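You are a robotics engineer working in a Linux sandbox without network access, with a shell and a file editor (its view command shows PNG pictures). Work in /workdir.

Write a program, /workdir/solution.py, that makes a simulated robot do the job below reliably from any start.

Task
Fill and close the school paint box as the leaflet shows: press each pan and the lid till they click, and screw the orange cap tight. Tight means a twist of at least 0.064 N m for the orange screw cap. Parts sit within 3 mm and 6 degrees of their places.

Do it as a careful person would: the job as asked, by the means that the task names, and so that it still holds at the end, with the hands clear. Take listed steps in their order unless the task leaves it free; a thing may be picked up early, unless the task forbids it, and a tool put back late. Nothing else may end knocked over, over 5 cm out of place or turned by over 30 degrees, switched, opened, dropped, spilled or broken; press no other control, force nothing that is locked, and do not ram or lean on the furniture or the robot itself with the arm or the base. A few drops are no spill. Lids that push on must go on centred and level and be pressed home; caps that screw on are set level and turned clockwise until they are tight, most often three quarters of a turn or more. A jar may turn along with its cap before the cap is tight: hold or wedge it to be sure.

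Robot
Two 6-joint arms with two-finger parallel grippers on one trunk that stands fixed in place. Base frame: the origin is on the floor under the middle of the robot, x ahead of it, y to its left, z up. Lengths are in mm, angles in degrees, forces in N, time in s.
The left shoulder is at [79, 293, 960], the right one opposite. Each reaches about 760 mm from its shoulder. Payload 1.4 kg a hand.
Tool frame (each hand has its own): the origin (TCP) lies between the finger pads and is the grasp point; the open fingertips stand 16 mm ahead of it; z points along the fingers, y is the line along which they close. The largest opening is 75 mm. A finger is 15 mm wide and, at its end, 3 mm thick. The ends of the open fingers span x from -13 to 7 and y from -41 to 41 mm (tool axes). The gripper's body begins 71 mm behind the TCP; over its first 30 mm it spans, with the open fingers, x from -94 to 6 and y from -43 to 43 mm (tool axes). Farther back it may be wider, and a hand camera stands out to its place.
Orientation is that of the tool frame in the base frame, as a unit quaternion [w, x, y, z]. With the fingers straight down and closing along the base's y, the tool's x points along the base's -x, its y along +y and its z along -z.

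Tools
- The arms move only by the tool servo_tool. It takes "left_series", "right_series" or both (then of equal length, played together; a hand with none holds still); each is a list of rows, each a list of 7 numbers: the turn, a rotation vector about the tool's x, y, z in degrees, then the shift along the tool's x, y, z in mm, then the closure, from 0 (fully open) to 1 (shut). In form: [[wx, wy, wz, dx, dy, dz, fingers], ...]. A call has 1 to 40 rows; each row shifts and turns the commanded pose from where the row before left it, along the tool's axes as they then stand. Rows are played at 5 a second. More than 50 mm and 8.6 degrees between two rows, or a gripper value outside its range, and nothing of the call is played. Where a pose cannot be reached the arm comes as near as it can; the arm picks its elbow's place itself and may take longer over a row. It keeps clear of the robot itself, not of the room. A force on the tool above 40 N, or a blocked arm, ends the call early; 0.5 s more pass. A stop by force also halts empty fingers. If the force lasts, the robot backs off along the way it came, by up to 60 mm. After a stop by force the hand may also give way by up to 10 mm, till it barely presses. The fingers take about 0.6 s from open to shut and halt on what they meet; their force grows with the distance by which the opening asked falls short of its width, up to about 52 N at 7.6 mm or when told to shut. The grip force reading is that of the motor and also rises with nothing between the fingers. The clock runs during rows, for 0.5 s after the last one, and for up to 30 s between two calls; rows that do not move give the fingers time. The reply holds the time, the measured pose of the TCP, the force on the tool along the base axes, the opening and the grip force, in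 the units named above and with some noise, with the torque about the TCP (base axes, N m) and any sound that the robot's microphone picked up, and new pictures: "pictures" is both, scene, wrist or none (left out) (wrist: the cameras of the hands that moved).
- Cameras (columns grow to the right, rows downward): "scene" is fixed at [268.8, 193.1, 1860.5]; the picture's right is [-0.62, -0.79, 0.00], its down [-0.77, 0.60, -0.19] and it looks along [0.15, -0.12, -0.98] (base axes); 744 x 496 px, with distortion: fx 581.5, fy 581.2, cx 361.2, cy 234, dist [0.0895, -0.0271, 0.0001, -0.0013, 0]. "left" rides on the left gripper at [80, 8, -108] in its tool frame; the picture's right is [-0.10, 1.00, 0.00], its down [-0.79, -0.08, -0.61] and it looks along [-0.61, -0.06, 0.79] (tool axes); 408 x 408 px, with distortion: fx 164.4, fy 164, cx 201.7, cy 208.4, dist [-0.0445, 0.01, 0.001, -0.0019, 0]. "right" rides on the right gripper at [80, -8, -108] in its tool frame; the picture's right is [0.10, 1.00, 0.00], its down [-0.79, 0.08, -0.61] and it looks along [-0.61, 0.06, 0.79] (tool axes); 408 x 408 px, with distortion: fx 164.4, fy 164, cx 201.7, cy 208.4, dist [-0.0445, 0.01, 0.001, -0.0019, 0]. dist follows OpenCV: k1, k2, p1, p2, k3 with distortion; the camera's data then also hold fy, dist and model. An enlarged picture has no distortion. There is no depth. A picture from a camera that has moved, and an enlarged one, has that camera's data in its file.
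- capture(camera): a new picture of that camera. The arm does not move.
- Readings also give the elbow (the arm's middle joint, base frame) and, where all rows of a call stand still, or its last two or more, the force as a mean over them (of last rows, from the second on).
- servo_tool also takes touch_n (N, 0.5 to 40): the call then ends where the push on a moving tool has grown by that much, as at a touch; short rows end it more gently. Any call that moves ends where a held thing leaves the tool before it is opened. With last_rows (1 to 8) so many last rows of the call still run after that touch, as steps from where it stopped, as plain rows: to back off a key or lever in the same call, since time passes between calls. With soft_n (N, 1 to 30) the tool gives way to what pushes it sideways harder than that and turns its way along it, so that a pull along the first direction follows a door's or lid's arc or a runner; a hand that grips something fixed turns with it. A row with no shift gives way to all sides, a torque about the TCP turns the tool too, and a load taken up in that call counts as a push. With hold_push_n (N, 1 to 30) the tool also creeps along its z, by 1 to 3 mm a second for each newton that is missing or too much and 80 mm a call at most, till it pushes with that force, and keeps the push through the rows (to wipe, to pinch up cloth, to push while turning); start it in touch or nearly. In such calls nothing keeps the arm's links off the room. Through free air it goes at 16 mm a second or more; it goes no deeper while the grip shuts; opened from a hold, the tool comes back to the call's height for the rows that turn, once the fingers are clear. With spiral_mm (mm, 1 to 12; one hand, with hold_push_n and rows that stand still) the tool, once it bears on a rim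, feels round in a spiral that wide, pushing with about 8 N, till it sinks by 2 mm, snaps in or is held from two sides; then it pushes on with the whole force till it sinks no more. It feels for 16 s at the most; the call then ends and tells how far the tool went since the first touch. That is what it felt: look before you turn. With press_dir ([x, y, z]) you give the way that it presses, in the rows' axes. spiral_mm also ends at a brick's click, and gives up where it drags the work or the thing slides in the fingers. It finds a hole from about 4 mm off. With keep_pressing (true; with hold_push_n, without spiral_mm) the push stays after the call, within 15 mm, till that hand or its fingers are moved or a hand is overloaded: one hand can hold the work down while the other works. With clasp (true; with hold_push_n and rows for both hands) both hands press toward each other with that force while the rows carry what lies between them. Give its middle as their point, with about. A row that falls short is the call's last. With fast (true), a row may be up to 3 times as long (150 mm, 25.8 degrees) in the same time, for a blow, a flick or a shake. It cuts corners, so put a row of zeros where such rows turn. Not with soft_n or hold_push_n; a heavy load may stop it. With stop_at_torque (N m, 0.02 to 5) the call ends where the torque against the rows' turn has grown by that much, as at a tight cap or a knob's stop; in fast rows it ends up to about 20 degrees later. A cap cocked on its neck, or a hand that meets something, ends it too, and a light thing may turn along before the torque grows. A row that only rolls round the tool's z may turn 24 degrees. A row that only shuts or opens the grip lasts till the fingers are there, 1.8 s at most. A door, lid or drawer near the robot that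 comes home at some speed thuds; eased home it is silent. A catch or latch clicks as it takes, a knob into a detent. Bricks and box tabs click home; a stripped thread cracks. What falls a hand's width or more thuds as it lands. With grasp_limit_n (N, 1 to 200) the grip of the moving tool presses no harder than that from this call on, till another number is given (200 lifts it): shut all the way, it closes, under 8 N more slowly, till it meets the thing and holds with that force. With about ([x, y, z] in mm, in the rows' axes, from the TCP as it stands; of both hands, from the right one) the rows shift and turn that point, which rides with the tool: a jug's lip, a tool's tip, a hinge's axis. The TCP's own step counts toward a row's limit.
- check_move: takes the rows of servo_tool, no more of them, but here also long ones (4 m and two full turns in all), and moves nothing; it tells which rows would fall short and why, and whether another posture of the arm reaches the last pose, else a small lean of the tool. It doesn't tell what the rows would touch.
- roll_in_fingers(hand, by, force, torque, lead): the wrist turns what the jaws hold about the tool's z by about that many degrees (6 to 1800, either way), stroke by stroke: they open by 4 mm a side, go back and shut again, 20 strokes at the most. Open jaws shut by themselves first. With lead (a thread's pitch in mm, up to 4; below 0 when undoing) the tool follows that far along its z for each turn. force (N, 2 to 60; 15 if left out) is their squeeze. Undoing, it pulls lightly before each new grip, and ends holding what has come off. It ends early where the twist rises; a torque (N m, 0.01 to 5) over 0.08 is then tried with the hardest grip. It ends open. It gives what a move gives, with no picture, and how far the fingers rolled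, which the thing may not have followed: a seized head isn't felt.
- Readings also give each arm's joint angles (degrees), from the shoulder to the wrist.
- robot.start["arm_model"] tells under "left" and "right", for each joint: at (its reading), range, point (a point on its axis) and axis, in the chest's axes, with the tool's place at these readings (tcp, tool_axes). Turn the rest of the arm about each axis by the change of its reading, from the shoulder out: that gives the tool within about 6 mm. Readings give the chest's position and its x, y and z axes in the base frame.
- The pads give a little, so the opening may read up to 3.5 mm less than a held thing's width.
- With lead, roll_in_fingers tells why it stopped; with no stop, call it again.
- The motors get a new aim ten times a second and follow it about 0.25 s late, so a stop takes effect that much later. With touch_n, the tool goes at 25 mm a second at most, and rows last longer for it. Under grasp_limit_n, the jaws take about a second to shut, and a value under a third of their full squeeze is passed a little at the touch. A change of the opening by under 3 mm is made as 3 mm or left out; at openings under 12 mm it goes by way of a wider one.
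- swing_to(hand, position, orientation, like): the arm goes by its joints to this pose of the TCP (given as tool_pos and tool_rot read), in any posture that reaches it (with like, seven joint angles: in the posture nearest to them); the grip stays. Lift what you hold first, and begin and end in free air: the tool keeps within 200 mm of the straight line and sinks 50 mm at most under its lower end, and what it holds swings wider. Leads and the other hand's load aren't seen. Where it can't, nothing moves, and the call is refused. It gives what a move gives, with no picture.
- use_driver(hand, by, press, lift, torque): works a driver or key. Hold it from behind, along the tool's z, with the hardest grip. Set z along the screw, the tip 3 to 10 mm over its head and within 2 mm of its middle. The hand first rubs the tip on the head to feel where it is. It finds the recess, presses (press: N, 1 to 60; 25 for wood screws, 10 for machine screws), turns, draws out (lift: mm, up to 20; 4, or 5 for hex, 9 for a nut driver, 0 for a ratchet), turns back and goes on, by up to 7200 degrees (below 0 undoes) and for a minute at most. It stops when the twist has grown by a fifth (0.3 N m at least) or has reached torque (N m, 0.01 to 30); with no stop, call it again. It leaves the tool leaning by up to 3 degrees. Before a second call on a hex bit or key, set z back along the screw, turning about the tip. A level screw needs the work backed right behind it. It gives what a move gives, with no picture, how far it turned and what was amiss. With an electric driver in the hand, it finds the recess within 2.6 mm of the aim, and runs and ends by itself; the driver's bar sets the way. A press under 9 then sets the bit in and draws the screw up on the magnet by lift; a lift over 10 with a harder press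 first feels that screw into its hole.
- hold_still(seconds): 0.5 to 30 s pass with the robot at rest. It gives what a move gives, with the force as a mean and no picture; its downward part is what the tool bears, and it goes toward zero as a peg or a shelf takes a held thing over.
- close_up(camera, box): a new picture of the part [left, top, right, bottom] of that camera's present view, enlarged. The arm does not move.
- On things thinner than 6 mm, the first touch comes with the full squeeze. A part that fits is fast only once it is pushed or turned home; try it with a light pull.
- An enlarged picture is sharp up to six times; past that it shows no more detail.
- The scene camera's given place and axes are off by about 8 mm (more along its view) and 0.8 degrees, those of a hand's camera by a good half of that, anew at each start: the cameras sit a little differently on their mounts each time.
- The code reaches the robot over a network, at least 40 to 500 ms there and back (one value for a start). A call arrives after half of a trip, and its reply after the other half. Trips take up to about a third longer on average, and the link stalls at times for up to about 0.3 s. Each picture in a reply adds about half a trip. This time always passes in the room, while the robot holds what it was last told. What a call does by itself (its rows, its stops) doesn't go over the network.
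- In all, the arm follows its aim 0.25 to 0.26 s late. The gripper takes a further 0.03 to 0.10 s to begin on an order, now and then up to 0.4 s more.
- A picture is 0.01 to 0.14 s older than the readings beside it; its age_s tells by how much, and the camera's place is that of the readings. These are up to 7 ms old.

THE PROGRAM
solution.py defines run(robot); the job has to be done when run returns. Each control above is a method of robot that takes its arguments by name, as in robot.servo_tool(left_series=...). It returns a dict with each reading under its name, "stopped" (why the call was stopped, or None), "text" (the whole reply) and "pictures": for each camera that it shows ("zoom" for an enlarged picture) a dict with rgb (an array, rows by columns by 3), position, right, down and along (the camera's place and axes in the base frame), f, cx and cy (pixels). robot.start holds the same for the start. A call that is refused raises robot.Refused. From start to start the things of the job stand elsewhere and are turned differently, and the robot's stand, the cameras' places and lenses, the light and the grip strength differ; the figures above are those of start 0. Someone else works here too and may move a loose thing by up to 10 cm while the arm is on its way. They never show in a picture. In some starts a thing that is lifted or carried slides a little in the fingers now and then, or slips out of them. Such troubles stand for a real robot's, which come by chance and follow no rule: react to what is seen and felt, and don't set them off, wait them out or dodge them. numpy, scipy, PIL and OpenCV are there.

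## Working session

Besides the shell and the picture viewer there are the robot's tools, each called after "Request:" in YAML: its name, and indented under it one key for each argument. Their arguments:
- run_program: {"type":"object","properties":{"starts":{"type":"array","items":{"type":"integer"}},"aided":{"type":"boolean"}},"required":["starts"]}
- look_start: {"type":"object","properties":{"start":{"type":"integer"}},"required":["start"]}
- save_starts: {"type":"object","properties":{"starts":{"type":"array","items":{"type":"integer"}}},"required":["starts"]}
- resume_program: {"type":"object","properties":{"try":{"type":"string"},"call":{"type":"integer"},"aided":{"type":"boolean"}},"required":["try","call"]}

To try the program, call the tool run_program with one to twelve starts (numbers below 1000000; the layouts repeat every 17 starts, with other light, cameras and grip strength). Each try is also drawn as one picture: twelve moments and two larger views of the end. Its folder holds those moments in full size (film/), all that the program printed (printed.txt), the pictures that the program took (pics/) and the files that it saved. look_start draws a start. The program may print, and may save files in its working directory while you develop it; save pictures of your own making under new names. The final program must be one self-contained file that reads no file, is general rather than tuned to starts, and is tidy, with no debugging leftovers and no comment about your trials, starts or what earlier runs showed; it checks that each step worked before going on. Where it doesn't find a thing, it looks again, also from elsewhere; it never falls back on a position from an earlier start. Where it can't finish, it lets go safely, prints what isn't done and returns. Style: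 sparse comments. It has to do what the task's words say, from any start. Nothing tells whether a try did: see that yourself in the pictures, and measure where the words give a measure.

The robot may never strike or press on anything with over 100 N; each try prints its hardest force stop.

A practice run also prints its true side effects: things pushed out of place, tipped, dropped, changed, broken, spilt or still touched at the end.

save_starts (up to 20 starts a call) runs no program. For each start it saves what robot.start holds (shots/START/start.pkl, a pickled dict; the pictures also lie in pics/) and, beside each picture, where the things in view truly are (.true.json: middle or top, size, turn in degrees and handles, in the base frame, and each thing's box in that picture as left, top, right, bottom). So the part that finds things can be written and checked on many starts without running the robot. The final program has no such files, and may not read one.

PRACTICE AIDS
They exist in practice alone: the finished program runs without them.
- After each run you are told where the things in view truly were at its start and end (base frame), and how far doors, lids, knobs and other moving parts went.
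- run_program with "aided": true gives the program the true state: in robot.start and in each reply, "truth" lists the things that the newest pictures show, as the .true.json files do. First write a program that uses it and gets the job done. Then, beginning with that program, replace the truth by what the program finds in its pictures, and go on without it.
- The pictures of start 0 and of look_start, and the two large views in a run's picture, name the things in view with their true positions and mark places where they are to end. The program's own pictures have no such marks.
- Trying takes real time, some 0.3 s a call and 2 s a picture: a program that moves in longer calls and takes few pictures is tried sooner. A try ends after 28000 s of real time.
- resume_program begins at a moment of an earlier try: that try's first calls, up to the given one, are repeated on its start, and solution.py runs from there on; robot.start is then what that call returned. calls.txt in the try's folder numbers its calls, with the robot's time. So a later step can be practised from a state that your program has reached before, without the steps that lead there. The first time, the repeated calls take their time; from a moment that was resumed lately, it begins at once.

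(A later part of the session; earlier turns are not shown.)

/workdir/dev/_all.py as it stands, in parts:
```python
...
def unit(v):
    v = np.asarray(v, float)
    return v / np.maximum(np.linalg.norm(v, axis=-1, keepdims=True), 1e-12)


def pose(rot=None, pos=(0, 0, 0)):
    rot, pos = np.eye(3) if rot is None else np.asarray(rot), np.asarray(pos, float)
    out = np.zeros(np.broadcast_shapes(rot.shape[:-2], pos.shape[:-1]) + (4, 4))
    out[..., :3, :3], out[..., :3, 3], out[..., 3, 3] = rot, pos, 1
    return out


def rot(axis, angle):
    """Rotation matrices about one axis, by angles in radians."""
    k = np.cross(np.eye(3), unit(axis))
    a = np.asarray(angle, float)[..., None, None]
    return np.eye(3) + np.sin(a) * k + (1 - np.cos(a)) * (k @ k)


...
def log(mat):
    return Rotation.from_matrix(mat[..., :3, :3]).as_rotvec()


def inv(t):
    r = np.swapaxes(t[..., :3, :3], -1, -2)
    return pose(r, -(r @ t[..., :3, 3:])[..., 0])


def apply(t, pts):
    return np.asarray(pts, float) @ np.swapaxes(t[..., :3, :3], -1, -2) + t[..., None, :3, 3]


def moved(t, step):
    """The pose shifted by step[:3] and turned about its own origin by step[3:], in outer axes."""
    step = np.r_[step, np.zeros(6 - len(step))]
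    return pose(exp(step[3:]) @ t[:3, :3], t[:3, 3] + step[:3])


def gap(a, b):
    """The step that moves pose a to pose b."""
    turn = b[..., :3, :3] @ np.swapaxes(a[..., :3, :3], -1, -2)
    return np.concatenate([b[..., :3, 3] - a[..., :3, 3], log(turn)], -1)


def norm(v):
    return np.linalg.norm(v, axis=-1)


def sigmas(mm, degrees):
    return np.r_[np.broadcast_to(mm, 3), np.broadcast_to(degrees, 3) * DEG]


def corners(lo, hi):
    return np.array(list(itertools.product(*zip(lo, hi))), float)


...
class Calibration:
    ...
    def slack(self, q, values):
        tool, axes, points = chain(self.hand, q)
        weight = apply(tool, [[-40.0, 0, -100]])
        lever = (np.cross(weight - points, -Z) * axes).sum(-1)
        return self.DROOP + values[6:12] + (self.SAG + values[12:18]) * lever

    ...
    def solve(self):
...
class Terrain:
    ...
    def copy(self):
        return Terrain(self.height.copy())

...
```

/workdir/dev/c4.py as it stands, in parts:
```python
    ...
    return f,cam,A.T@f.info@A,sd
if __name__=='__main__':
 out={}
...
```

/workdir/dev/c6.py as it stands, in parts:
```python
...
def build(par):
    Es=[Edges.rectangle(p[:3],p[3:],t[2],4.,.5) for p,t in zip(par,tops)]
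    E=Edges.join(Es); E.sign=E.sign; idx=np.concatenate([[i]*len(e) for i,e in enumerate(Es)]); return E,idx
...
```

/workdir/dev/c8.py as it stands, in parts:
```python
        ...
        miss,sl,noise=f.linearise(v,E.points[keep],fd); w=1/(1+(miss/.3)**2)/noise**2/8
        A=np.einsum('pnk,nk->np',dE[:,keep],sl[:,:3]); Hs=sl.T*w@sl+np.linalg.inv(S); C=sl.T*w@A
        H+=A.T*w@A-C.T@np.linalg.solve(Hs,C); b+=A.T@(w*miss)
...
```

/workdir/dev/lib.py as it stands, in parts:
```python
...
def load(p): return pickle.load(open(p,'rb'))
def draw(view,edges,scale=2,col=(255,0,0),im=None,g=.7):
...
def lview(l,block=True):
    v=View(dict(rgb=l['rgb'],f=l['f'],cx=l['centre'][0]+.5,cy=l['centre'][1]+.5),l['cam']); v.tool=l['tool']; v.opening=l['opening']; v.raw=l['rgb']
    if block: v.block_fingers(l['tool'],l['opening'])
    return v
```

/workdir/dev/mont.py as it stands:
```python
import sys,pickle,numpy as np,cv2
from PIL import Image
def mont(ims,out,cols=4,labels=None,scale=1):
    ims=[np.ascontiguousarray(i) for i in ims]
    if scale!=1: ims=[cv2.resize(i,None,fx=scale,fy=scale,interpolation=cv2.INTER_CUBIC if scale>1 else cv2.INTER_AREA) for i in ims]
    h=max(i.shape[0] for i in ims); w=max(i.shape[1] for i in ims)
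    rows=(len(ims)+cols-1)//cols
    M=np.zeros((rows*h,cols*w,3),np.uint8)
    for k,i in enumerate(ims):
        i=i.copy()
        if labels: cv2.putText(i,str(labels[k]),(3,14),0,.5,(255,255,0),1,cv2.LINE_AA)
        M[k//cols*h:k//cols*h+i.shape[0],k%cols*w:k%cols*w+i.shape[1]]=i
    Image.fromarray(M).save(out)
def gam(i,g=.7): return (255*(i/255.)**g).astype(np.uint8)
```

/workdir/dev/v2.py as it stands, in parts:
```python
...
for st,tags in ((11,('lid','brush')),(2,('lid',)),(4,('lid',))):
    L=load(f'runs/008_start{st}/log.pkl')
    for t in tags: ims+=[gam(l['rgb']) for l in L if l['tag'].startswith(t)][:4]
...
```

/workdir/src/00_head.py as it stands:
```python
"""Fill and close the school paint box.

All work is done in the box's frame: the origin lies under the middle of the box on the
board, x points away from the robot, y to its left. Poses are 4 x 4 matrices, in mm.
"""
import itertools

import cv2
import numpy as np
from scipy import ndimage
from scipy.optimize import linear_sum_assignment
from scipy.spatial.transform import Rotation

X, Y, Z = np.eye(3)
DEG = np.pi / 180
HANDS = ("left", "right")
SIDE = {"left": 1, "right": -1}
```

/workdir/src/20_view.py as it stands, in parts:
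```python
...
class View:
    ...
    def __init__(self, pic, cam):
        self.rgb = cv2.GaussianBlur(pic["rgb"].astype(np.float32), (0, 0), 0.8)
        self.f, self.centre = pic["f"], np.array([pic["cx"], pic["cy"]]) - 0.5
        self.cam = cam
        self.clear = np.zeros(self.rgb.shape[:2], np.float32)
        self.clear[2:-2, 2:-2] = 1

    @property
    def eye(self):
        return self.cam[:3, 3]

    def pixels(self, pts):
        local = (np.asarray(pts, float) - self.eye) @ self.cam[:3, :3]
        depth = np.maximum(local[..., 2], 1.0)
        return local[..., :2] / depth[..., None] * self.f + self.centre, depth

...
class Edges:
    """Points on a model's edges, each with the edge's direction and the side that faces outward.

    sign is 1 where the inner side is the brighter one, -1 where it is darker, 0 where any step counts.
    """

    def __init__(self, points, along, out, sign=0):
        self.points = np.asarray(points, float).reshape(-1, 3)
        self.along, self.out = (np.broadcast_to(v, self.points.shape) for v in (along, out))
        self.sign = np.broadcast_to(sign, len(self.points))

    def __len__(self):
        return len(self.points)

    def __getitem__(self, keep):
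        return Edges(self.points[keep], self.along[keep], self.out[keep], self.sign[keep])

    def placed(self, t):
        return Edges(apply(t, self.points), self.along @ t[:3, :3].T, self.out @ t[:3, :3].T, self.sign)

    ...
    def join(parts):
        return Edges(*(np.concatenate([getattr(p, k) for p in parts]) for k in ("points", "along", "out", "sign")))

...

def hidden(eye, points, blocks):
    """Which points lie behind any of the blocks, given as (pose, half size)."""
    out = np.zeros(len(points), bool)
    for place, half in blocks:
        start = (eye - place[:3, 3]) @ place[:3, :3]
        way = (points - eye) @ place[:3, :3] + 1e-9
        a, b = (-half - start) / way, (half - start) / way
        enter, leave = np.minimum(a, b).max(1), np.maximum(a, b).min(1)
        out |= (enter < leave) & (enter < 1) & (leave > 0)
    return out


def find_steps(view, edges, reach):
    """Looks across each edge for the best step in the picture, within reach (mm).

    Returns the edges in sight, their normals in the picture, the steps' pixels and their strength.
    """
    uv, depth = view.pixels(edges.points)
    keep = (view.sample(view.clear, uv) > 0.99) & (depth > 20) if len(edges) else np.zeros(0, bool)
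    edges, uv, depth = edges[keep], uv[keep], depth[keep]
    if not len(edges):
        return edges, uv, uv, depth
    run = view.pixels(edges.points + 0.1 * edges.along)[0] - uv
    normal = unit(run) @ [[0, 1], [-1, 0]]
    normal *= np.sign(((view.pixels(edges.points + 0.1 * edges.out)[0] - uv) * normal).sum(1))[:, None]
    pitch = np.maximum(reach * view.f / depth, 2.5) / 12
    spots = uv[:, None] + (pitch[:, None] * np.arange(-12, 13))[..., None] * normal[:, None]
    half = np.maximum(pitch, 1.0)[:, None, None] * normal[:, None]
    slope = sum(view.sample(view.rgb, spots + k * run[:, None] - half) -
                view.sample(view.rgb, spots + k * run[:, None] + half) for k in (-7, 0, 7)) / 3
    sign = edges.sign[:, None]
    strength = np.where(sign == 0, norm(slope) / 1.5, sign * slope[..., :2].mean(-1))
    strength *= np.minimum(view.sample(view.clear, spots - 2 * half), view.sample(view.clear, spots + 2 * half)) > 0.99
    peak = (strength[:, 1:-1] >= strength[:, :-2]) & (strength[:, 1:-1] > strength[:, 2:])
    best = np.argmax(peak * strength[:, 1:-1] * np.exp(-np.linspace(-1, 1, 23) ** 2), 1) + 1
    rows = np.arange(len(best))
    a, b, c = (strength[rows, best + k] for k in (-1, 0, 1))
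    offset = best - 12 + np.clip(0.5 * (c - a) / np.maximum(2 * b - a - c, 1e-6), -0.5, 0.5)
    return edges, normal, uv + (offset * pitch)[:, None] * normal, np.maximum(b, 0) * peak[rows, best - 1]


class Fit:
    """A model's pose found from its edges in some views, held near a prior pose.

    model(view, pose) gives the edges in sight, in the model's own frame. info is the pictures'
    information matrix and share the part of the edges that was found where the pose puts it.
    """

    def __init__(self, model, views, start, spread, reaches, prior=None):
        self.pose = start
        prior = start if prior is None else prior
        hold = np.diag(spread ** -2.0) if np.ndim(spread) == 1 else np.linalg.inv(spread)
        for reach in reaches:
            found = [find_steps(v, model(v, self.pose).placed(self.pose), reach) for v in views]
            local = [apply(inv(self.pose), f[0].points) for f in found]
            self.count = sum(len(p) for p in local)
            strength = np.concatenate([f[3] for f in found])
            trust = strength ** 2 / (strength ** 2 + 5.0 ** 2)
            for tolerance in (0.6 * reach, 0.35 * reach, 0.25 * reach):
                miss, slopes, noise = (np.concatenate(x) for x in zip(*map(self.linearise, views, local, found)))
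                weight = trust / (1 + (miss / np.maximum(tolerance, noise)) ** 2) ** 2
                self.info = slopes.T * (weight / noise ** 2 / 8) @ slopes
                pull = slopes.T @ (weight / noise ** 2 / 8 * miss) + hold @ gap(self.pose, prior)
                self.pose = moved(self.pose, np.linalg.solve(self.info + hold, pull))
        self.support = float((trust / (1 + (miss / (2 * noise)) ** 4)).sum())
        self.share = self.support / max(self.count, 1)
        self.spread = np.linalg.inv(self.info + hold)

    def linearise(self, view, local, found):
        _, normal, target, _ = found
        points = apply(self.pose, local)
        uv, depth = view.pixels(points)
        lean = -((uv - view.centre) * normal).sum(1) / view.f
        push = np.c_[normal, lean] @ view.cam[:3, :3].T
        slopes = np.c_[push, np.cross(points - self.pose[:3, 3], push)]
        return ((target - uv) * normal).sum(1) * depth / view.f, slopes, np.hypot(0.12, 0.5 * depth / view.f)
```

View /workdir/pics/a.png

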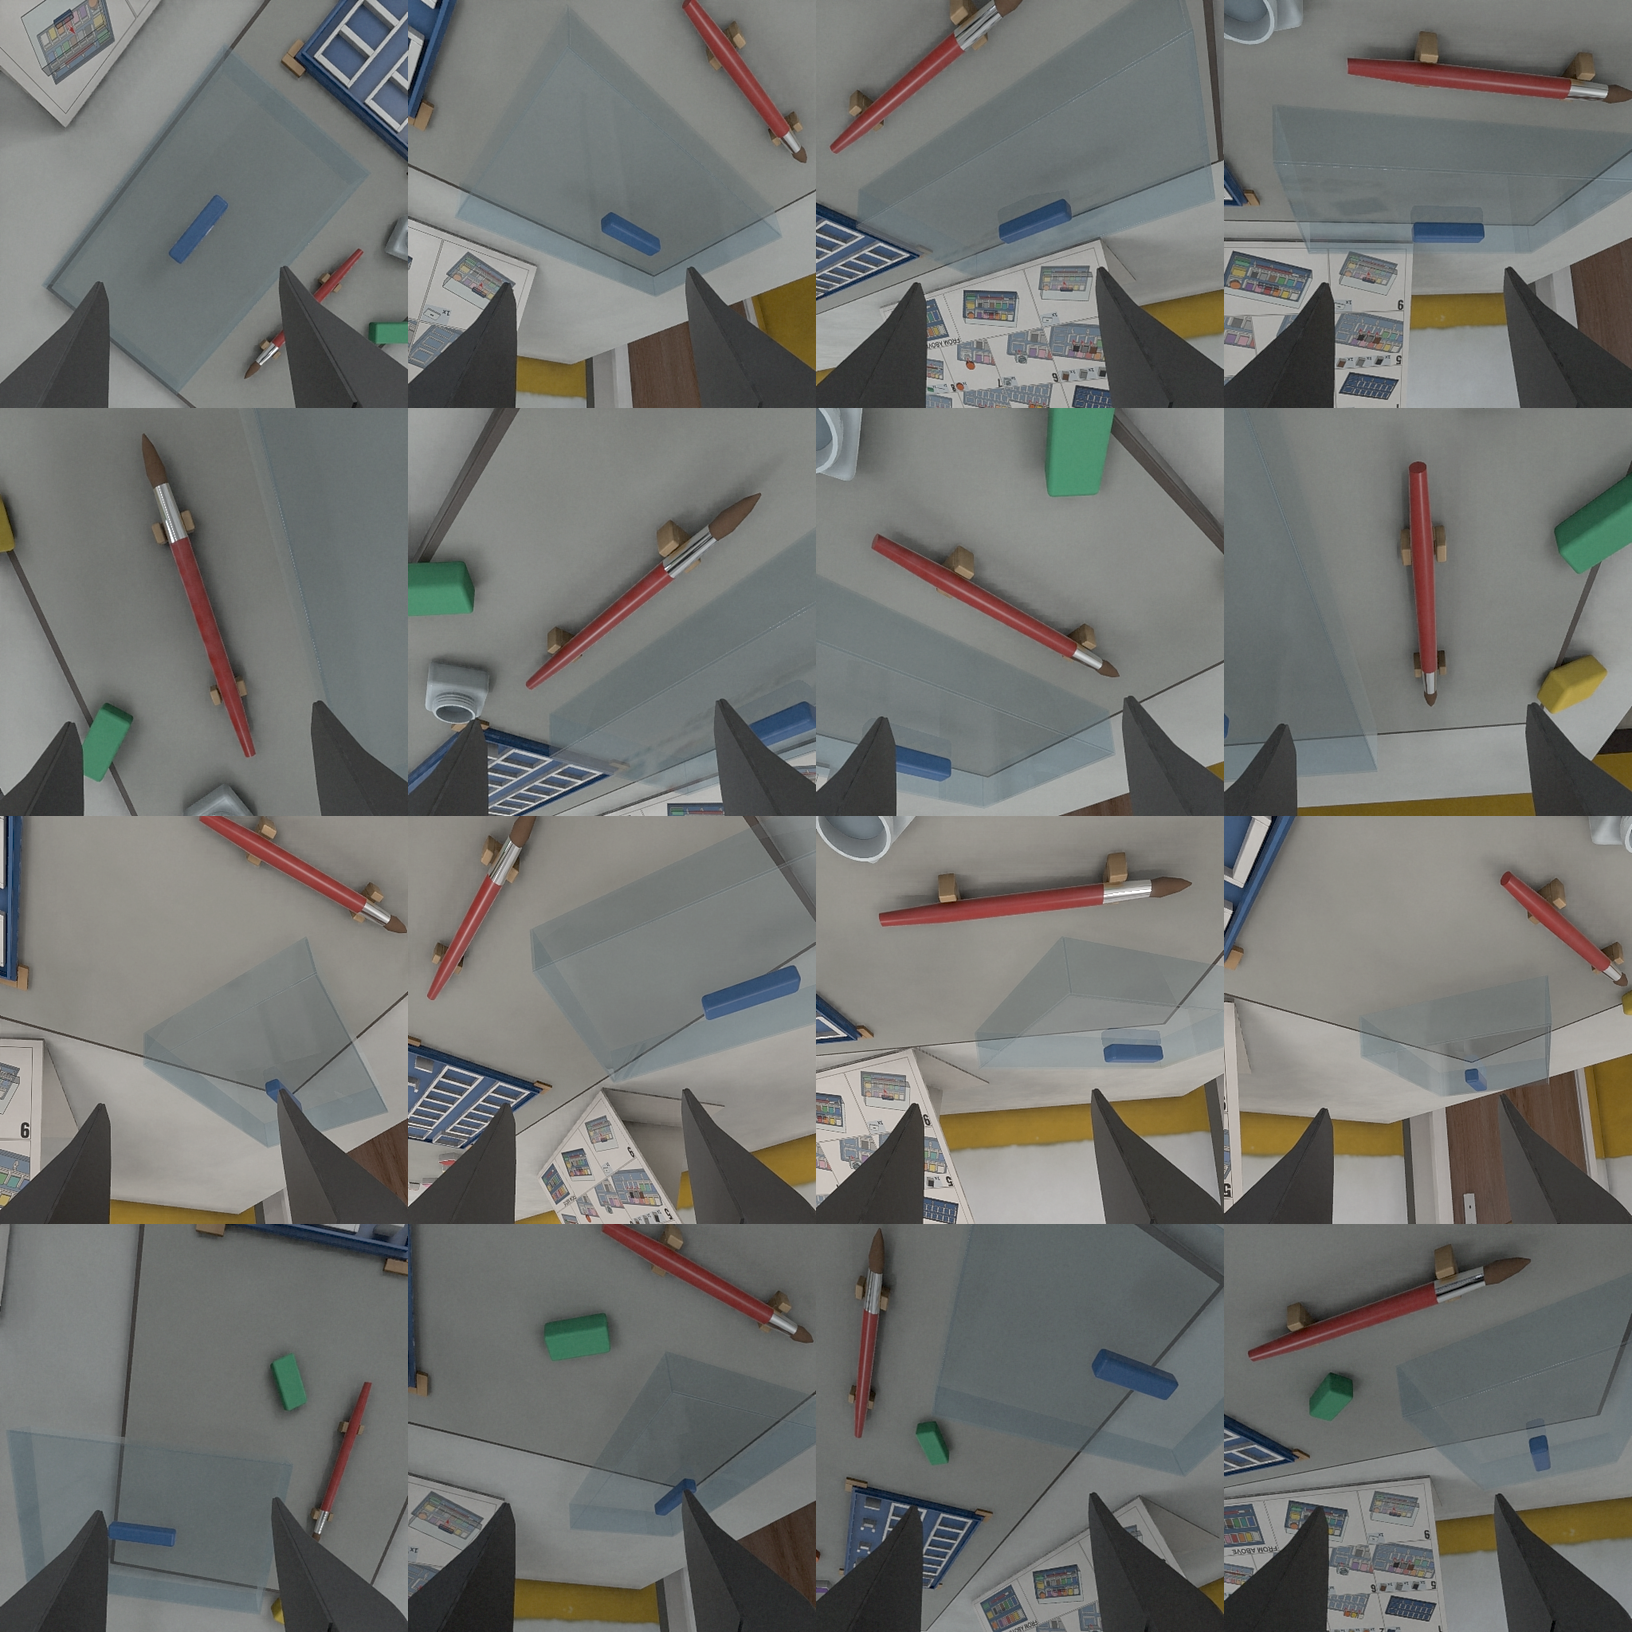

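```bash
cd /workdir; python - <<'E'
s=open('src/20_view.py').read()
s=s.replace('''        self.clear[2:-2, 2:-2] = 1

    @property''','''        self.clear[2:-2, 2:-2] = 1
        self.grain = max(0.4, 1.1 * float(np.median(abs(self.rgb[2::3, ::3] - self.rgb[:-2:3, ::3]))))

    def unblocked(self):
        twin = copy.copy(self)
        twin.clear = np.pad(np.ones_like(self.clear)[2:-2, 2:-2], 2)
        return twin

    @property''')
a=s.index('class Fit:')
s=s[:a]+'''class Fit:
    """A model's pose found from its edges in some views, held near a prior pose.

    model(view, pose) gives the edges in sight, in the model's own frame. Each view may be off
    sideways by about slack. info is the pictures' information matrix, support the number of edge
    points that were found where the pose puts them, and share their part of all points in sight.
    """

    def __init__(self, model, views, start, spread, reaches, prior=None, slack=1e-3):
        self.pose, self.shifts = start, np.zeros((len(views), 2))
        prior = start if prior is None else prior
        hold = np.eye(6 + self.shifts.size) / slack ** 2
        hold[:6, :6] = np.diag(spread ** -2.0) if np.ndim(spread) == 1 else np.linalg.inv(spread)
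        for reach in reaches:
            found = [find_steps(v, model(v, self.pose).placed(self.seen_by(v, k)), reach) for k, v in enumerate(views)]
            local = [apply(inv(self.seen_by(v, k)), found[k][0].points) for k, v in enumerate(views)]
            trust = np.concatenate([f[3] ** 2 / (f[3] ** 2 + (3.5 * v.grain) ** 2) for f, v in zip(found, views)])
            for tolerance in (0.6 * reach, 0.3 * reach):
                parts = [self.linearise(v, k, local[k], found[k]) for k, v in enumerate(views)]
                miss, slopes, noise = (np.concatenate(x) for x in zip(*parts))
                weight = trust / (1 + (miss / np.maximum(tolerance, noise)) ** 2) ** 2 / noise ** 2 / 8
                info = slopes.T * weight @ slopes
                pull = slopes.T @ (weight * miss) + hold @ np.r_[gap(self.pose, prior), -self.shifts.ravel()]
                step = np.linalg.solve(info + hold, pull)
                self.pose, self.shifts = moved(self.pose, step[:6]), self.shifts + step[6:].reshape(-1, 2)
        self.info, self.spread = info[:6, :6], np.linalg.inv(info + hold)[:6, :6]
        self.support = float((trust / (1 + ((miss - slopes @ step) / (2 * noise)) ** 4)).sum())
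        self.count = len(trust)
        self.share = self.support / max(self.count, 1)

    def seen_by(self, view, k):
        return pose(self.pose[:3, :3], self.pose[:3, 3] + view.cam[:3, :2] @ self.shifts[k])

    def linearise(self, view, k, local, found):
        edges, normal, target, _ = found
        place = self.seen_by(view, k)
        points = apply(place, local)
        uv, depth = view.pixels(points)
        push = np.c_[normal, -((uv - view.centre) * normal).sum(1) / view.f] @ view.cam[:3, :3].T
        slopes = np.c_[push, np.cross(points - place[:3, 3], push), np.zeros((len(uv), self.shifts.size))]
        slopes[:, 6 + 2 * k:8 + 2 * k] = normal
        scale = depth / view.f
        return ((target - uv) * normal).sum(1) * scale, slopes, np.hypot(edges.blur, 0.5 * scale)
'''
s=s.replace('''    sign is 1 where the inner side is the brighter one, -1 where it is darker, 0 where any step counts.
    """

    def __init__(self, points, along, out, sign=0):''','''    sign is 1 where the inner side is the brighter one, -1 where it is darker, 0 where any step
    counts. blur is how far (mm) the step may lie from the point.
    """

    FIELDS = ("points", "along", "out", "sign", "blur")

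    def __init__(self, points, along, out, sign=0, blur=0.12):''')
s=s.replace("self.sign = np.broadcast_to(sign, len(self.points))","self.sign, self.blur = (np.broadcast_to(v, len(self.points)) for v in (sign, blur))")
s=s.replace("return Edges(self.points[keep], self.along[keep], self.out[keep], self.sign[keep])","return Edges(*(getattr(self, k)[keep] for k in self.FIELDS))")
s=s.replace("self.out @ t[:3, :3].T, self.sign)","self.out @ t[:3, :3].T, self.sign, self.blur)")
s=s.replace('for k in ("points", "along", "out", "sign")))','for k in Edges.FIELDS))')
a=s.index('def hidden('); b=s.index('def find_steps')
s=s[:a]+s[b:]
open('src/20_view.py','w').write(s)
s=open('src/00_head.py').read().replace('import itertools','import copy\nimport itertools')
open('src/00_head.py','w').write(s)
E
cat > src/40_shapes.py <<'E'


# ---------------------------------------------------------------- the parts' shapes

class Solid:
    """A convex piece with rounded edges. Each edge point lies between two faces, with normals a and b."""

    def outline(self, eye):
        """Points, directions, outward sides, blur and visibility of the edges, for eyes of shape (..., 3)."""
        sight = unit(eye[..., None, :] - self.base)
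        a, b = (sight * self.a).sum(-1), (sight * self.b).sum(-1)
        ridge = unit(self.a + self.b)
        rim = a * b < 0
        out = unit(np.cross(self.along, sight))
        out *= np.sign((out * ridge).sum(-1, keepdims=True) + 1e-9)
        points = self.base + self.radius * np.where(rim[..., None], out, ridge)
        blur = np.where(rim, 0.12, 0.12 + 0.25 * self.radius)
        return points, np.broadcast_to(self.along, points.shape), out, blur, rim | (np.minimum(a, b) > 0.3)

    def crossing(self, eye, way, axes):
        first, last = ((self.centre + side * (self.half - 0.3) - eye)[..., axes] / way[..., axes] for side in (-1, 1))
        return np.minimum(first, last).max(-1), np.maximum(first, last).min(-1)


class Block(Solid):
    def __init__(self, size, radius, height=0.0, step=2.5):
        self.half, self.radius, self.centre = np.divide(size, 2), radius, height * Z
        rows = []
        for i, sa, sb in itertools.product(range(3), (-1, 1), (-1, 1)):
            along, a, b = np.roll(np.eye(3), -i, 0) * [[1], [sa], [sb]]
            n = round(2 * (self.half[i] - radius) / step)
            rows += [(self.centre + (a + b + along * (2 * k + 1 - n) / n) * (self.half - radius), along, a, b)
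                     for k in range(n)]
        self.base, self.along, self.a, self.b = np.swapaxes(rows, 0, 1)

    def hides(self, eye, points):
        enter, leave = self.crossing(eye, points - eye + 1e-9, [0, 1, 2])
        return (enter < leave) & (enter < 1)


class Drum(Solid):
    def __init__(self, width, length, radius, height=0.0, step=2.5):
        self.half, self.radius, self.centre = np.array([width, width, length]) / 2, radius, height * Z
        n = round(np.pi * width / step)
        self.a = np.tile(rot(Z, np.arange(n) * 2 * np.pi / n) @ X, (2, 1))
        self.b = np.repeat([Z, -Z], n, 0)
        self.base, self.along = self.centre + (self.a + self.b) * (self.half - radius), np.cross(Z, self.a)
        n = round(length / step)
        self.levels = np.tile((2 * np.arange(n) + 1 - n) / n * (length / 2 - radius), 2)

    def outline(self, eye):
        toward = unit(eye * (1, 1, 0))[..., None, :]
        lean = np.minimum(self.half[0] / norm(eye[..., :2]), 1)[..., None, None]
        sides = np.repeat([-1, 1], len(self.levels) // 2)[:, None]
        out = lean * toward + np.sqrt(1 - lean ** 2) * sides * np.cross(Z, toward)
        points = self.centre + out * self.half[0] + self.levels[:, None] * Z
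        steep = np.broadcast_to((norm(unit(eye)[..., :2]) > 0.3)[..., None], points.shape[:-1])
        flanks = points, np.broadcast_to(Z, points.shape), out, np.full(steep.shape, 0.25), steep
        return [np.concatenate(pair, eye.ndim - 1) for pair in zip(super().outline(eye), flanks)]

    def hides(self, eye, points):
        way = points - eye + 1e-9
        enter, leave = self.crossing(eye, way, [2])
        square = (way[..., :2] ** 2).sum(-1)
        nearest = -(eye * way)[..., :2].sum(-1) / square
        depth = ((self.half[0] - 0.3) ** 2 - ((eye + nearest[..., None] * way)[..., :2] ** 2).sum(-1)) / square
        chord = np.sqrt(np.maximum(depth, 0))
        enter, leave = np.maximum(enter, nearest - chord), np.minimum(leave, nearest + chord)
        return (enter < leave) & (enter < 1)


class Mouth:
    """The rim of a round opening in a face that looks up (side 1) or down (-1)."""

    def __init__(self, width, height, side, step=2.5):
        n = round(np.pi * width / step)
        self.out, self.side = -rot(Z, np.arange(n) * 2 * np.pi / n) @ X, side
        self.points = height * Z - self.out * width / 2

    def outline(self, eye):
        seen = unit(eye[..., None, :] - self.points)[..., 2] * self.side > 0.25
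        points, along, out = (np.broadcast_to(v, seen.shape + (3,)) for v in (self.points, np.cross(Z, self.out), self.out))
        return points, along, out, np.full(seen.shape, 0.15), seen

    @staticmethod
    def hides(eye, points):
        return np.zeros(points.shape[:-1], bool)


class Shape:
    """A part made of pieces, about the middle of its bounding box. turns leave it looking the same."""

    def __init__(self, name, size, pieces, turns):
        self.name, self.half, self.pieces, self.turns = name, np.divide(size, 2), pieces, np.array(turns)
        self.corners = corners(-self.half, self.half)

    def outline(self, eye):
        parts = []
        for piece in self.pieces:
            *fields, seen = piece.outline(eye)
            for other in self.pieces:
                if other is not piece:
                    seen = seen & ~other.hides(eye[..., None, :], fields[0])
            parts.append((*fields, seen))
        return [np.concatenate(field, eye.ndim - 1) for field in zip(*parts)]

    def edges(self, view, place):
        points, along, out, blur, seen = self.outline((view.eye - place[:3, 3]) @ place[:3, :3])
        return Edges(points, along, out, 0, blur)[seen]

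    def hides(self, place, eye, points):
        start, ends = (eye - place[:3, 3]) @ place[:3, :3], (points - place[:3, 3]) @ place[:3, :3]
        return np.any([piece.hides(start, ends) for piece in self.pieces], 0)


def spins(n):
    return list(rot(Z, np.arange(n) * 2 * np.pi / n))


ANY_WAY_UP = spins(2) + [turn @ rot(X, np.pi) for turn in spins(2)]
E
cat > dev/d1.py <<'E'
from lib import *
def groups(prefix,sts=(11,4,2)):
    out=[]
    for st in sts:
        L=load(f'runs/008_start{st}/log.pkl'); tags=dict.fromkeys(l['tag'] for l in L if prefix(l['tag']))
        for t in tags:
            G=[l for l in L if l['tag']==t and l['f']>400]
            if len(G)>=3: out.append((st,t,G[0]['truth'],G[0]['O'],[lview(l) for l in G]))
    return out
def init(shape,g,flip=False):
    st,t,tr,O,views=g; best=None
    for yaw in (tr['yaw'],tr['yaw']+90):
        T=pose(rot(Z,yaw*DEG)@rot(X,np.pi*(tr['tilt']>170)),np.array(tr['centre'])-O+[0,0,.5])
        f=Fit(shape.edges,views,T,sigmas(4,5),(5,4,3,2,1,.7,.7),slack=.7)
        if best is None or f.support>best.support: best=f
    return best
def dims(build,p,G,iters=5,sd=1.):
    p=np.array(p,float); fits=[init(build(p),g) for g in G]
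    for it in range(iters):
        H=np.eye(len(p))/sd**2; b=np.zeros(len(p)); sh=build(p); alt=[build(p+1e-3*e) for e in np.eye(len(p))]
        for i,g in enumerate(G):
            views=g[4]; f=fits[i]=Fit(sh.edges,views,fits[i].pose,sigmas(4,5),(1.5,1,.7),slack=.7)
            if f.share<.45: continue
            As=[];M=[];S=[];W=[]
            for k,v in enumerate(views):
                eye=(v.eye-f.pose[:3,3])@f.pose[:3,:3]; P,al,out,bl,seen=sh.outline(eye); T=f.seen_by(v,k)
                e=Edges(P,al,out,0,bl)[seen].placed(T); fd=find_steps(v,e,.8)
                idx=np.array([np.argmin(norm(e.points-x)) for x in fd[0].points],int)
                miss,sl,noise=f.linearise(v,k,P[seen][idx],fd)
                dP=np.array([(a.outline(eye)[0]-P)[seen][idx]@T[:3,:3].T/1e-3 for a in alt])
                As.append(np.einsum('pnk,nk->np',dP,sl[:,:3])); M.append(miss); S.append(sl); W.append(fd[3]**2/(fd[3]**2+(3.5*v.grain)**2)/(1+(miss/noise/2)**2)**2/noise**2/8)
            A,M,S,W=map(np.concatenate,(As,M,S,W)); Hs=S.T*W@S+np.diag([1e-3]*6+[2]*(S.shape[1]-6)); C=S.T*W@A
            H+=A.T*W@A-C.T@np.linalg.solve(Hs,C); b+=A.T@(W*M)
        p=p+np.linalg.solve(H,b)
    print('p',p,'sd',np.sqrt(np.diag(np.linalg.inv(H))))
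    for g,f in zip(G,fits): print('  ',g[0],g[1],round(f.share,2),f.pose[:3,3]+g[3]-g[2]['centre'],'z',f.pose[2,3].round(2),'tilt',(np.arccos(f.pose[2,2])/DEG).round(1),abs(f.shifts).max().round(2),[round(v.grain,1) for v in g[4]][:1])
    return p,fits
def show(sh,G,fits,n=3):
    return [draw(v,sh.edges(v,f.pose).placed(f.seen_by(v,k)),1) for g,f in list(zip(G,fits))[:n] for k,v in enumerate(g[4])]
if __name__=='__main__':
    def pan(p): return Shape('pan',(22,32,15),[Block((p[0],p[1],p[2]),p[3],p[2]/2-7.5,2.37),Block((p[4],p[5],2*p[6]),p[7],p[2]-7.5,2.31)],spins(2))
    def pan(p):
        s=Shape('pan',(22,32,15),[Block((p[0],p[1],p[2]),p[3],p[2]/2-7.5,2.37),Block((p[4],p[5],p[6]),p[7],p[2]-7.5+p[6]/2,2.31)],spins(2)); return s
    G=[g for g in groups(lambda t:'pan' in t) if g[2]['tilt']==0]
    p,F=dims(pan,[22,32,14,1.2,19.5,29.5,1,.4],G)
    mont(show(pan(p),G[1:],F[1:]),'pics/a.png',4)
E
python dev/d1.py
```

```text
p [21.98 31.93 12.46  0.4  19.63 29.66  1.65  0.95] sd [0.07 0.08 0.11 0.15 0.07 0.08 0.1  0.13]
   11 yellow paint pan 0.1 [ 0.38  1.39 -0.08] z 6.92 tilt 0.8 0.17 [1.2]
   11 grey paint pan 0.87 [-3.71 -1.94 -0.42] z 6.58 tilt 0.5 0.5 [1.2]
   11 black paint pan 0.86 [-5.03 -1.47  0.75] z 7.75 tilt 0.8 0.85 [1.2]
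   4 white paint pan 0.61 [-1.47 -3.77  0.26] z 7.26 tilt 0.7 0.36 [1.4]
   4 yellow paint pan 0.64 [-0.52 -2.82 -0.7 ] z 6.3 tilt 0.5 1.15 [1.3]
   4 red paint pan 0.74 [ 0.31 -2.31 -2.21] z 4.79 tilt 0.7 0.94 [1.3]
   4 grey paint pan 0.86 [-0.28 -1.98 -0.68] z 6.32 tilt 0.3 1.04 [1.3]
   2 white paint pan 0.77 [-5.51 -1.66  1.03] z 8.03 tilt 1.1 0.65 [1.2]
   2 yellow paint pan 0.85 [-2.3  -1.96  1.1 ] z 8.1 tilt 0.2 0.59 [1.2]
   2 red paint pan 0.91 [-0.93 -1.41  1.41] z 8.41 tilt 0.3 0.51 [1.3]
```

View /workdir/pics/a.png

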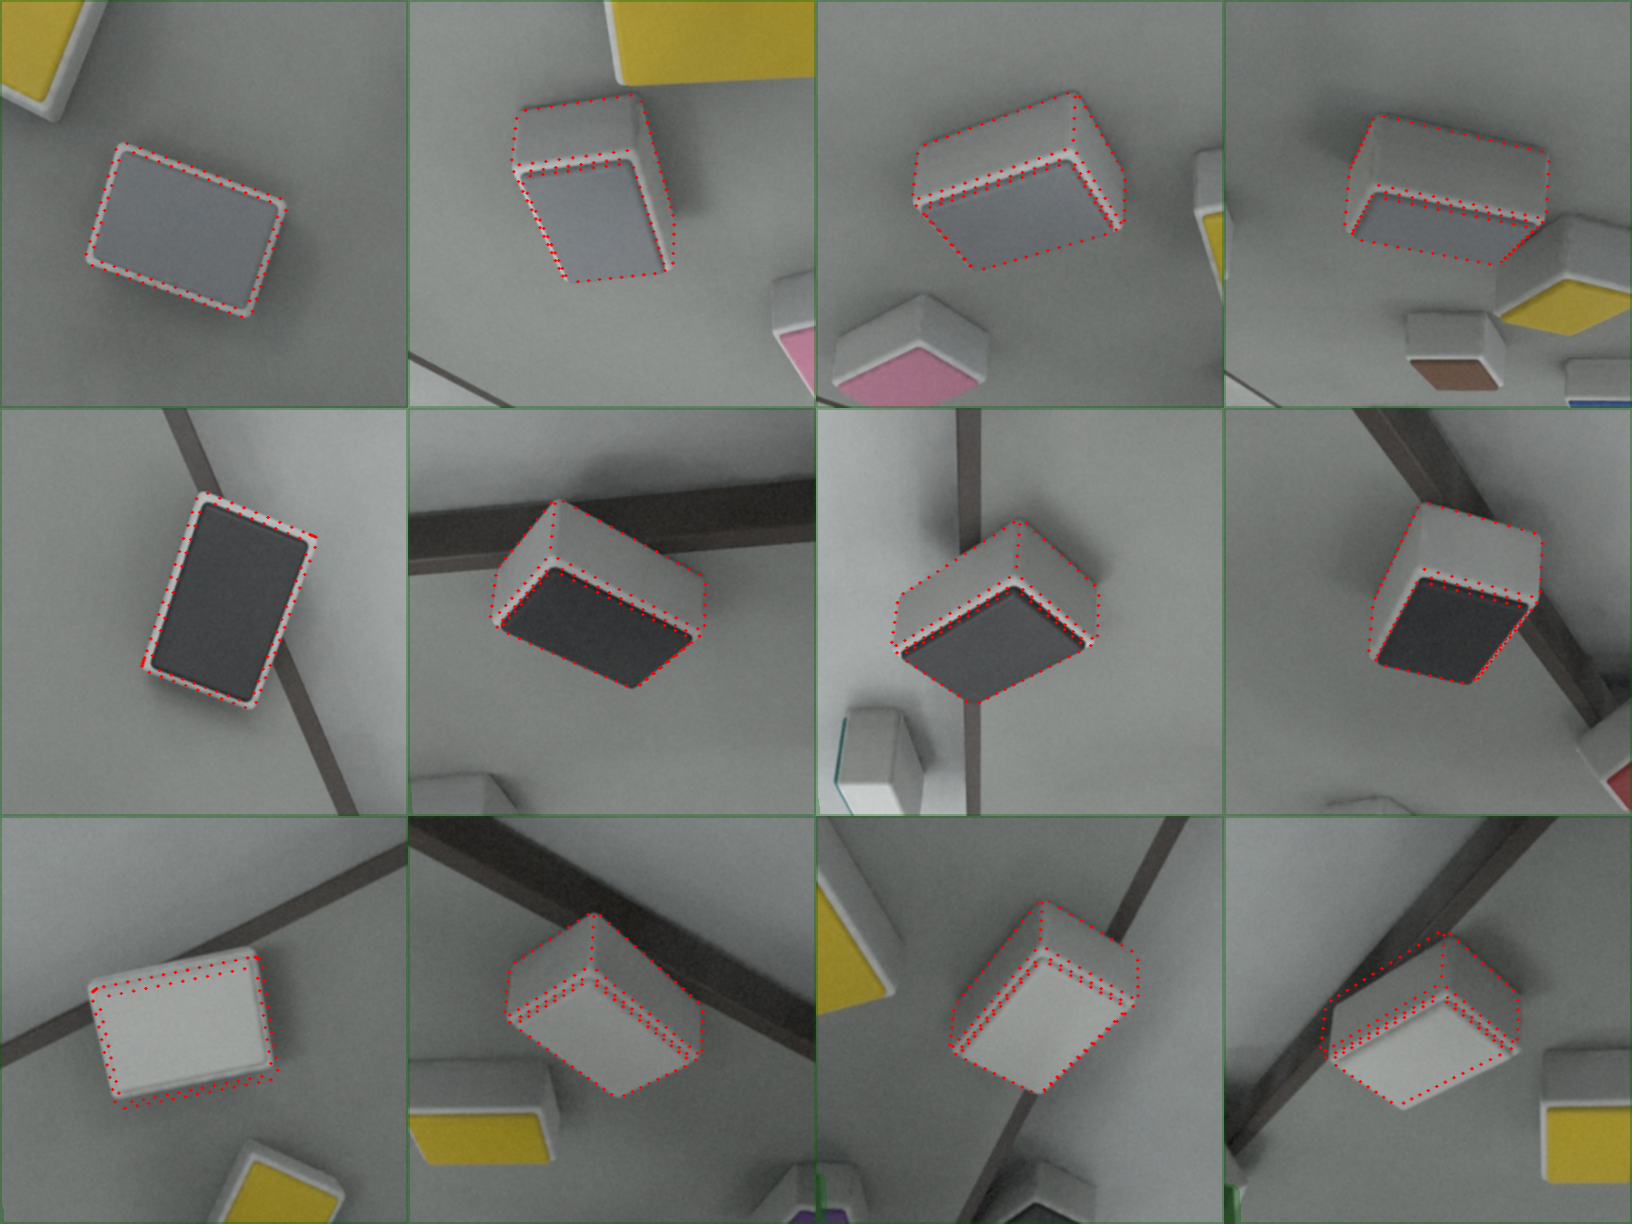

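```bash
cd /workdir; python - <<'E'
s=open('src/20_view.py').read()
s=s.replace("sign * slope[..., :2].mean(-1))","sign * slope.mean(-1))")
open('src/20_view.py','w').write(s)
s=open('src/40_shapes.py').read()
s=s.replace('''        return points, np.broadcast_to(self.along, points.shape), out, blur, rim | (np.minimum(a, b) > 0.3)
''','''        crease = (np.minimum(a, b) > 0.3) & self.creased
        return points, np.broadcast_to(self.along, points.shape), out, 0 * a + self.sign, blur, rim | crease
''')
s=s.replace('''    def outline(self, eye):
        """Points, directions, outward sides, blur and visibility of the edges, for eyes of shape (..., 3)."""''','''    sign, creased = 0, True

    def outline(self, eye):
        """The fields of Edges, and which of them are in sight, for eyes of shape (..., 3)."""''')
s=s.replace("out, np.full(steep.shape, 0.25), steep","out, np.zeros(steep.shape), np.full(steep.shape, 0.25), steep")
s=s.replace("return points, along, out, np.full(seen.shape, 0.15), seen","return points, along, out, np.full(seen.shape, -1), np.full(seen.shape, 0.15), seen")
s=s.replace('''        points, along, out, blur, seen = self.outline((view.eye - place[:3, 3]) @ place[:3, :3])
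        return Edges(points, along, out, 0, blur)[seen]''','''        *fields, seen = self.outline((view.eye - place[:3, 3]) @ place[:3, :3])
        return Edges(*fields)[seen]''')
s=s.replace("self.out, self.side = -rot(Z","self.out, self.side = rot(Z").replace("self.points = height * Z - self.out * width / 2","self.points = height * Z + self.out * width / 2")
s=s.replace('''def spins(n):''','''class Pan(Shape):
    """A white body with a cake of paint on top. The rim around the cake is brighter than what borders on it."""

    def __init__(self, p):
        body, cake = Block((p[0], p[1], p[2]), p[3], (p[2] - 14.6) / 2,2.37), Block((p[4],p[5],2*p[6]), p[7], p[2]-7.3,2.31)
        upper = body.b[:, 2] + body.a[:, 2] > 0
        body.sign, body.creased, cake.creased = upper * 1, ~upper, False
        cake.base[:,2]=np.maximum(cake.base[:,2],p[2]-7.3+p[8])
        super().__init__("pan", (22, 32, 14.6), [body, cake], spins(2))

    def outline(self, eye):
        points, along, out, sign, blur, seen = super().outline(eye)
        body, eye = self.pieces[0], eye[..., None, :]
        beside = points + 0.6 * out
        on_rim = body.hides(eye, eye + 2 * (beside - eye)) & (np.arange(seen.shape[-1]) >= len(body.base))
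        return points, along, out, np.where(on_rim, -1, sign), blur, seen


def spins(n):''')
open('src/40_shapes.py','w').write(s)
s=open('dev/d1.py').read()
s=s.replace("P,al,out,bl,seen=sh","P,al,out,sg,bl,seen=sh").replace("Edges(P,al,out,0,bl)","Edges(P,al,out,sg,bl)").replace("slack=.7","slack=1.2")
a=s.index("if __name__")
s=s[:a]+'''if __name__=='__main__':
    G=[g for g in groups(lambda t:'pan' in t) if g[2]['tilt']==0]
    p,F=dims(Pan,[22,32,13,1.2,19.6,29.6,1.6,.6,.5],G,8)
    mont(show(Pan(p),[G[3],G[5],G[7]],[F[3],F[5],F[7]]),'pics/a.png',4)
'''
open('dev/d1.py','w').write(s)
E
python dev/d1.py
```

```text
p [22.05 32.04 13.68  1.25 19.59 29.59  1.24  1.34 -0.04] sd [0.07 0.08 0.18 0.18 0.08 0.1  0.51 0.36 0.22]
   11 yellow paint pan 0.07 [0.64 0.22 0.61] z 7.61 tilt 1.4 0.16 [1.2]
   11 grey paint pan 0.86 [-3.9  -2.46 -1.15] z 5.85 tilt 1.2 0.8 [1.2]
   11 black paint pan 0.91 [-4.93 -1.41  0.33] z 7.33 tilt 0.7 1.1 [1.2]
   4 white paint pan 0.56 [-1.35 -3.72 -1.08] z 5.92 tilt 1.1 0.9 [1.4]
   4 yellow paint pan 0.49 [ 0.09 -2.52 -0.9 ] z 6.1 tilt 1.2 0.89 [1.3]
   4 red paint pan 0.78 [-0.28 -2.09 -4.21] z 2.79 tilt 0.9 1.09 [1.3]
   4 grey paint pan 0.88 [-0.13 -1.84 -0.84] z 6.16 tilt 0.8 1.42 [1.3]
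   2 white paint pan 0.79 [-5.9  -1.49  1.03] z 8.03 tilt 0.3 1.08 [1.2]
   2 yellow paint pan 0.88 [-2.64 -1.95  0.53] z 7.53 tilt 0.6 0.77 [1.2]
   2 red paint pan 0.92 [-1.37 -1.33  0.94] z 7.94 tilt 0.4 0.78 [1.3]
```

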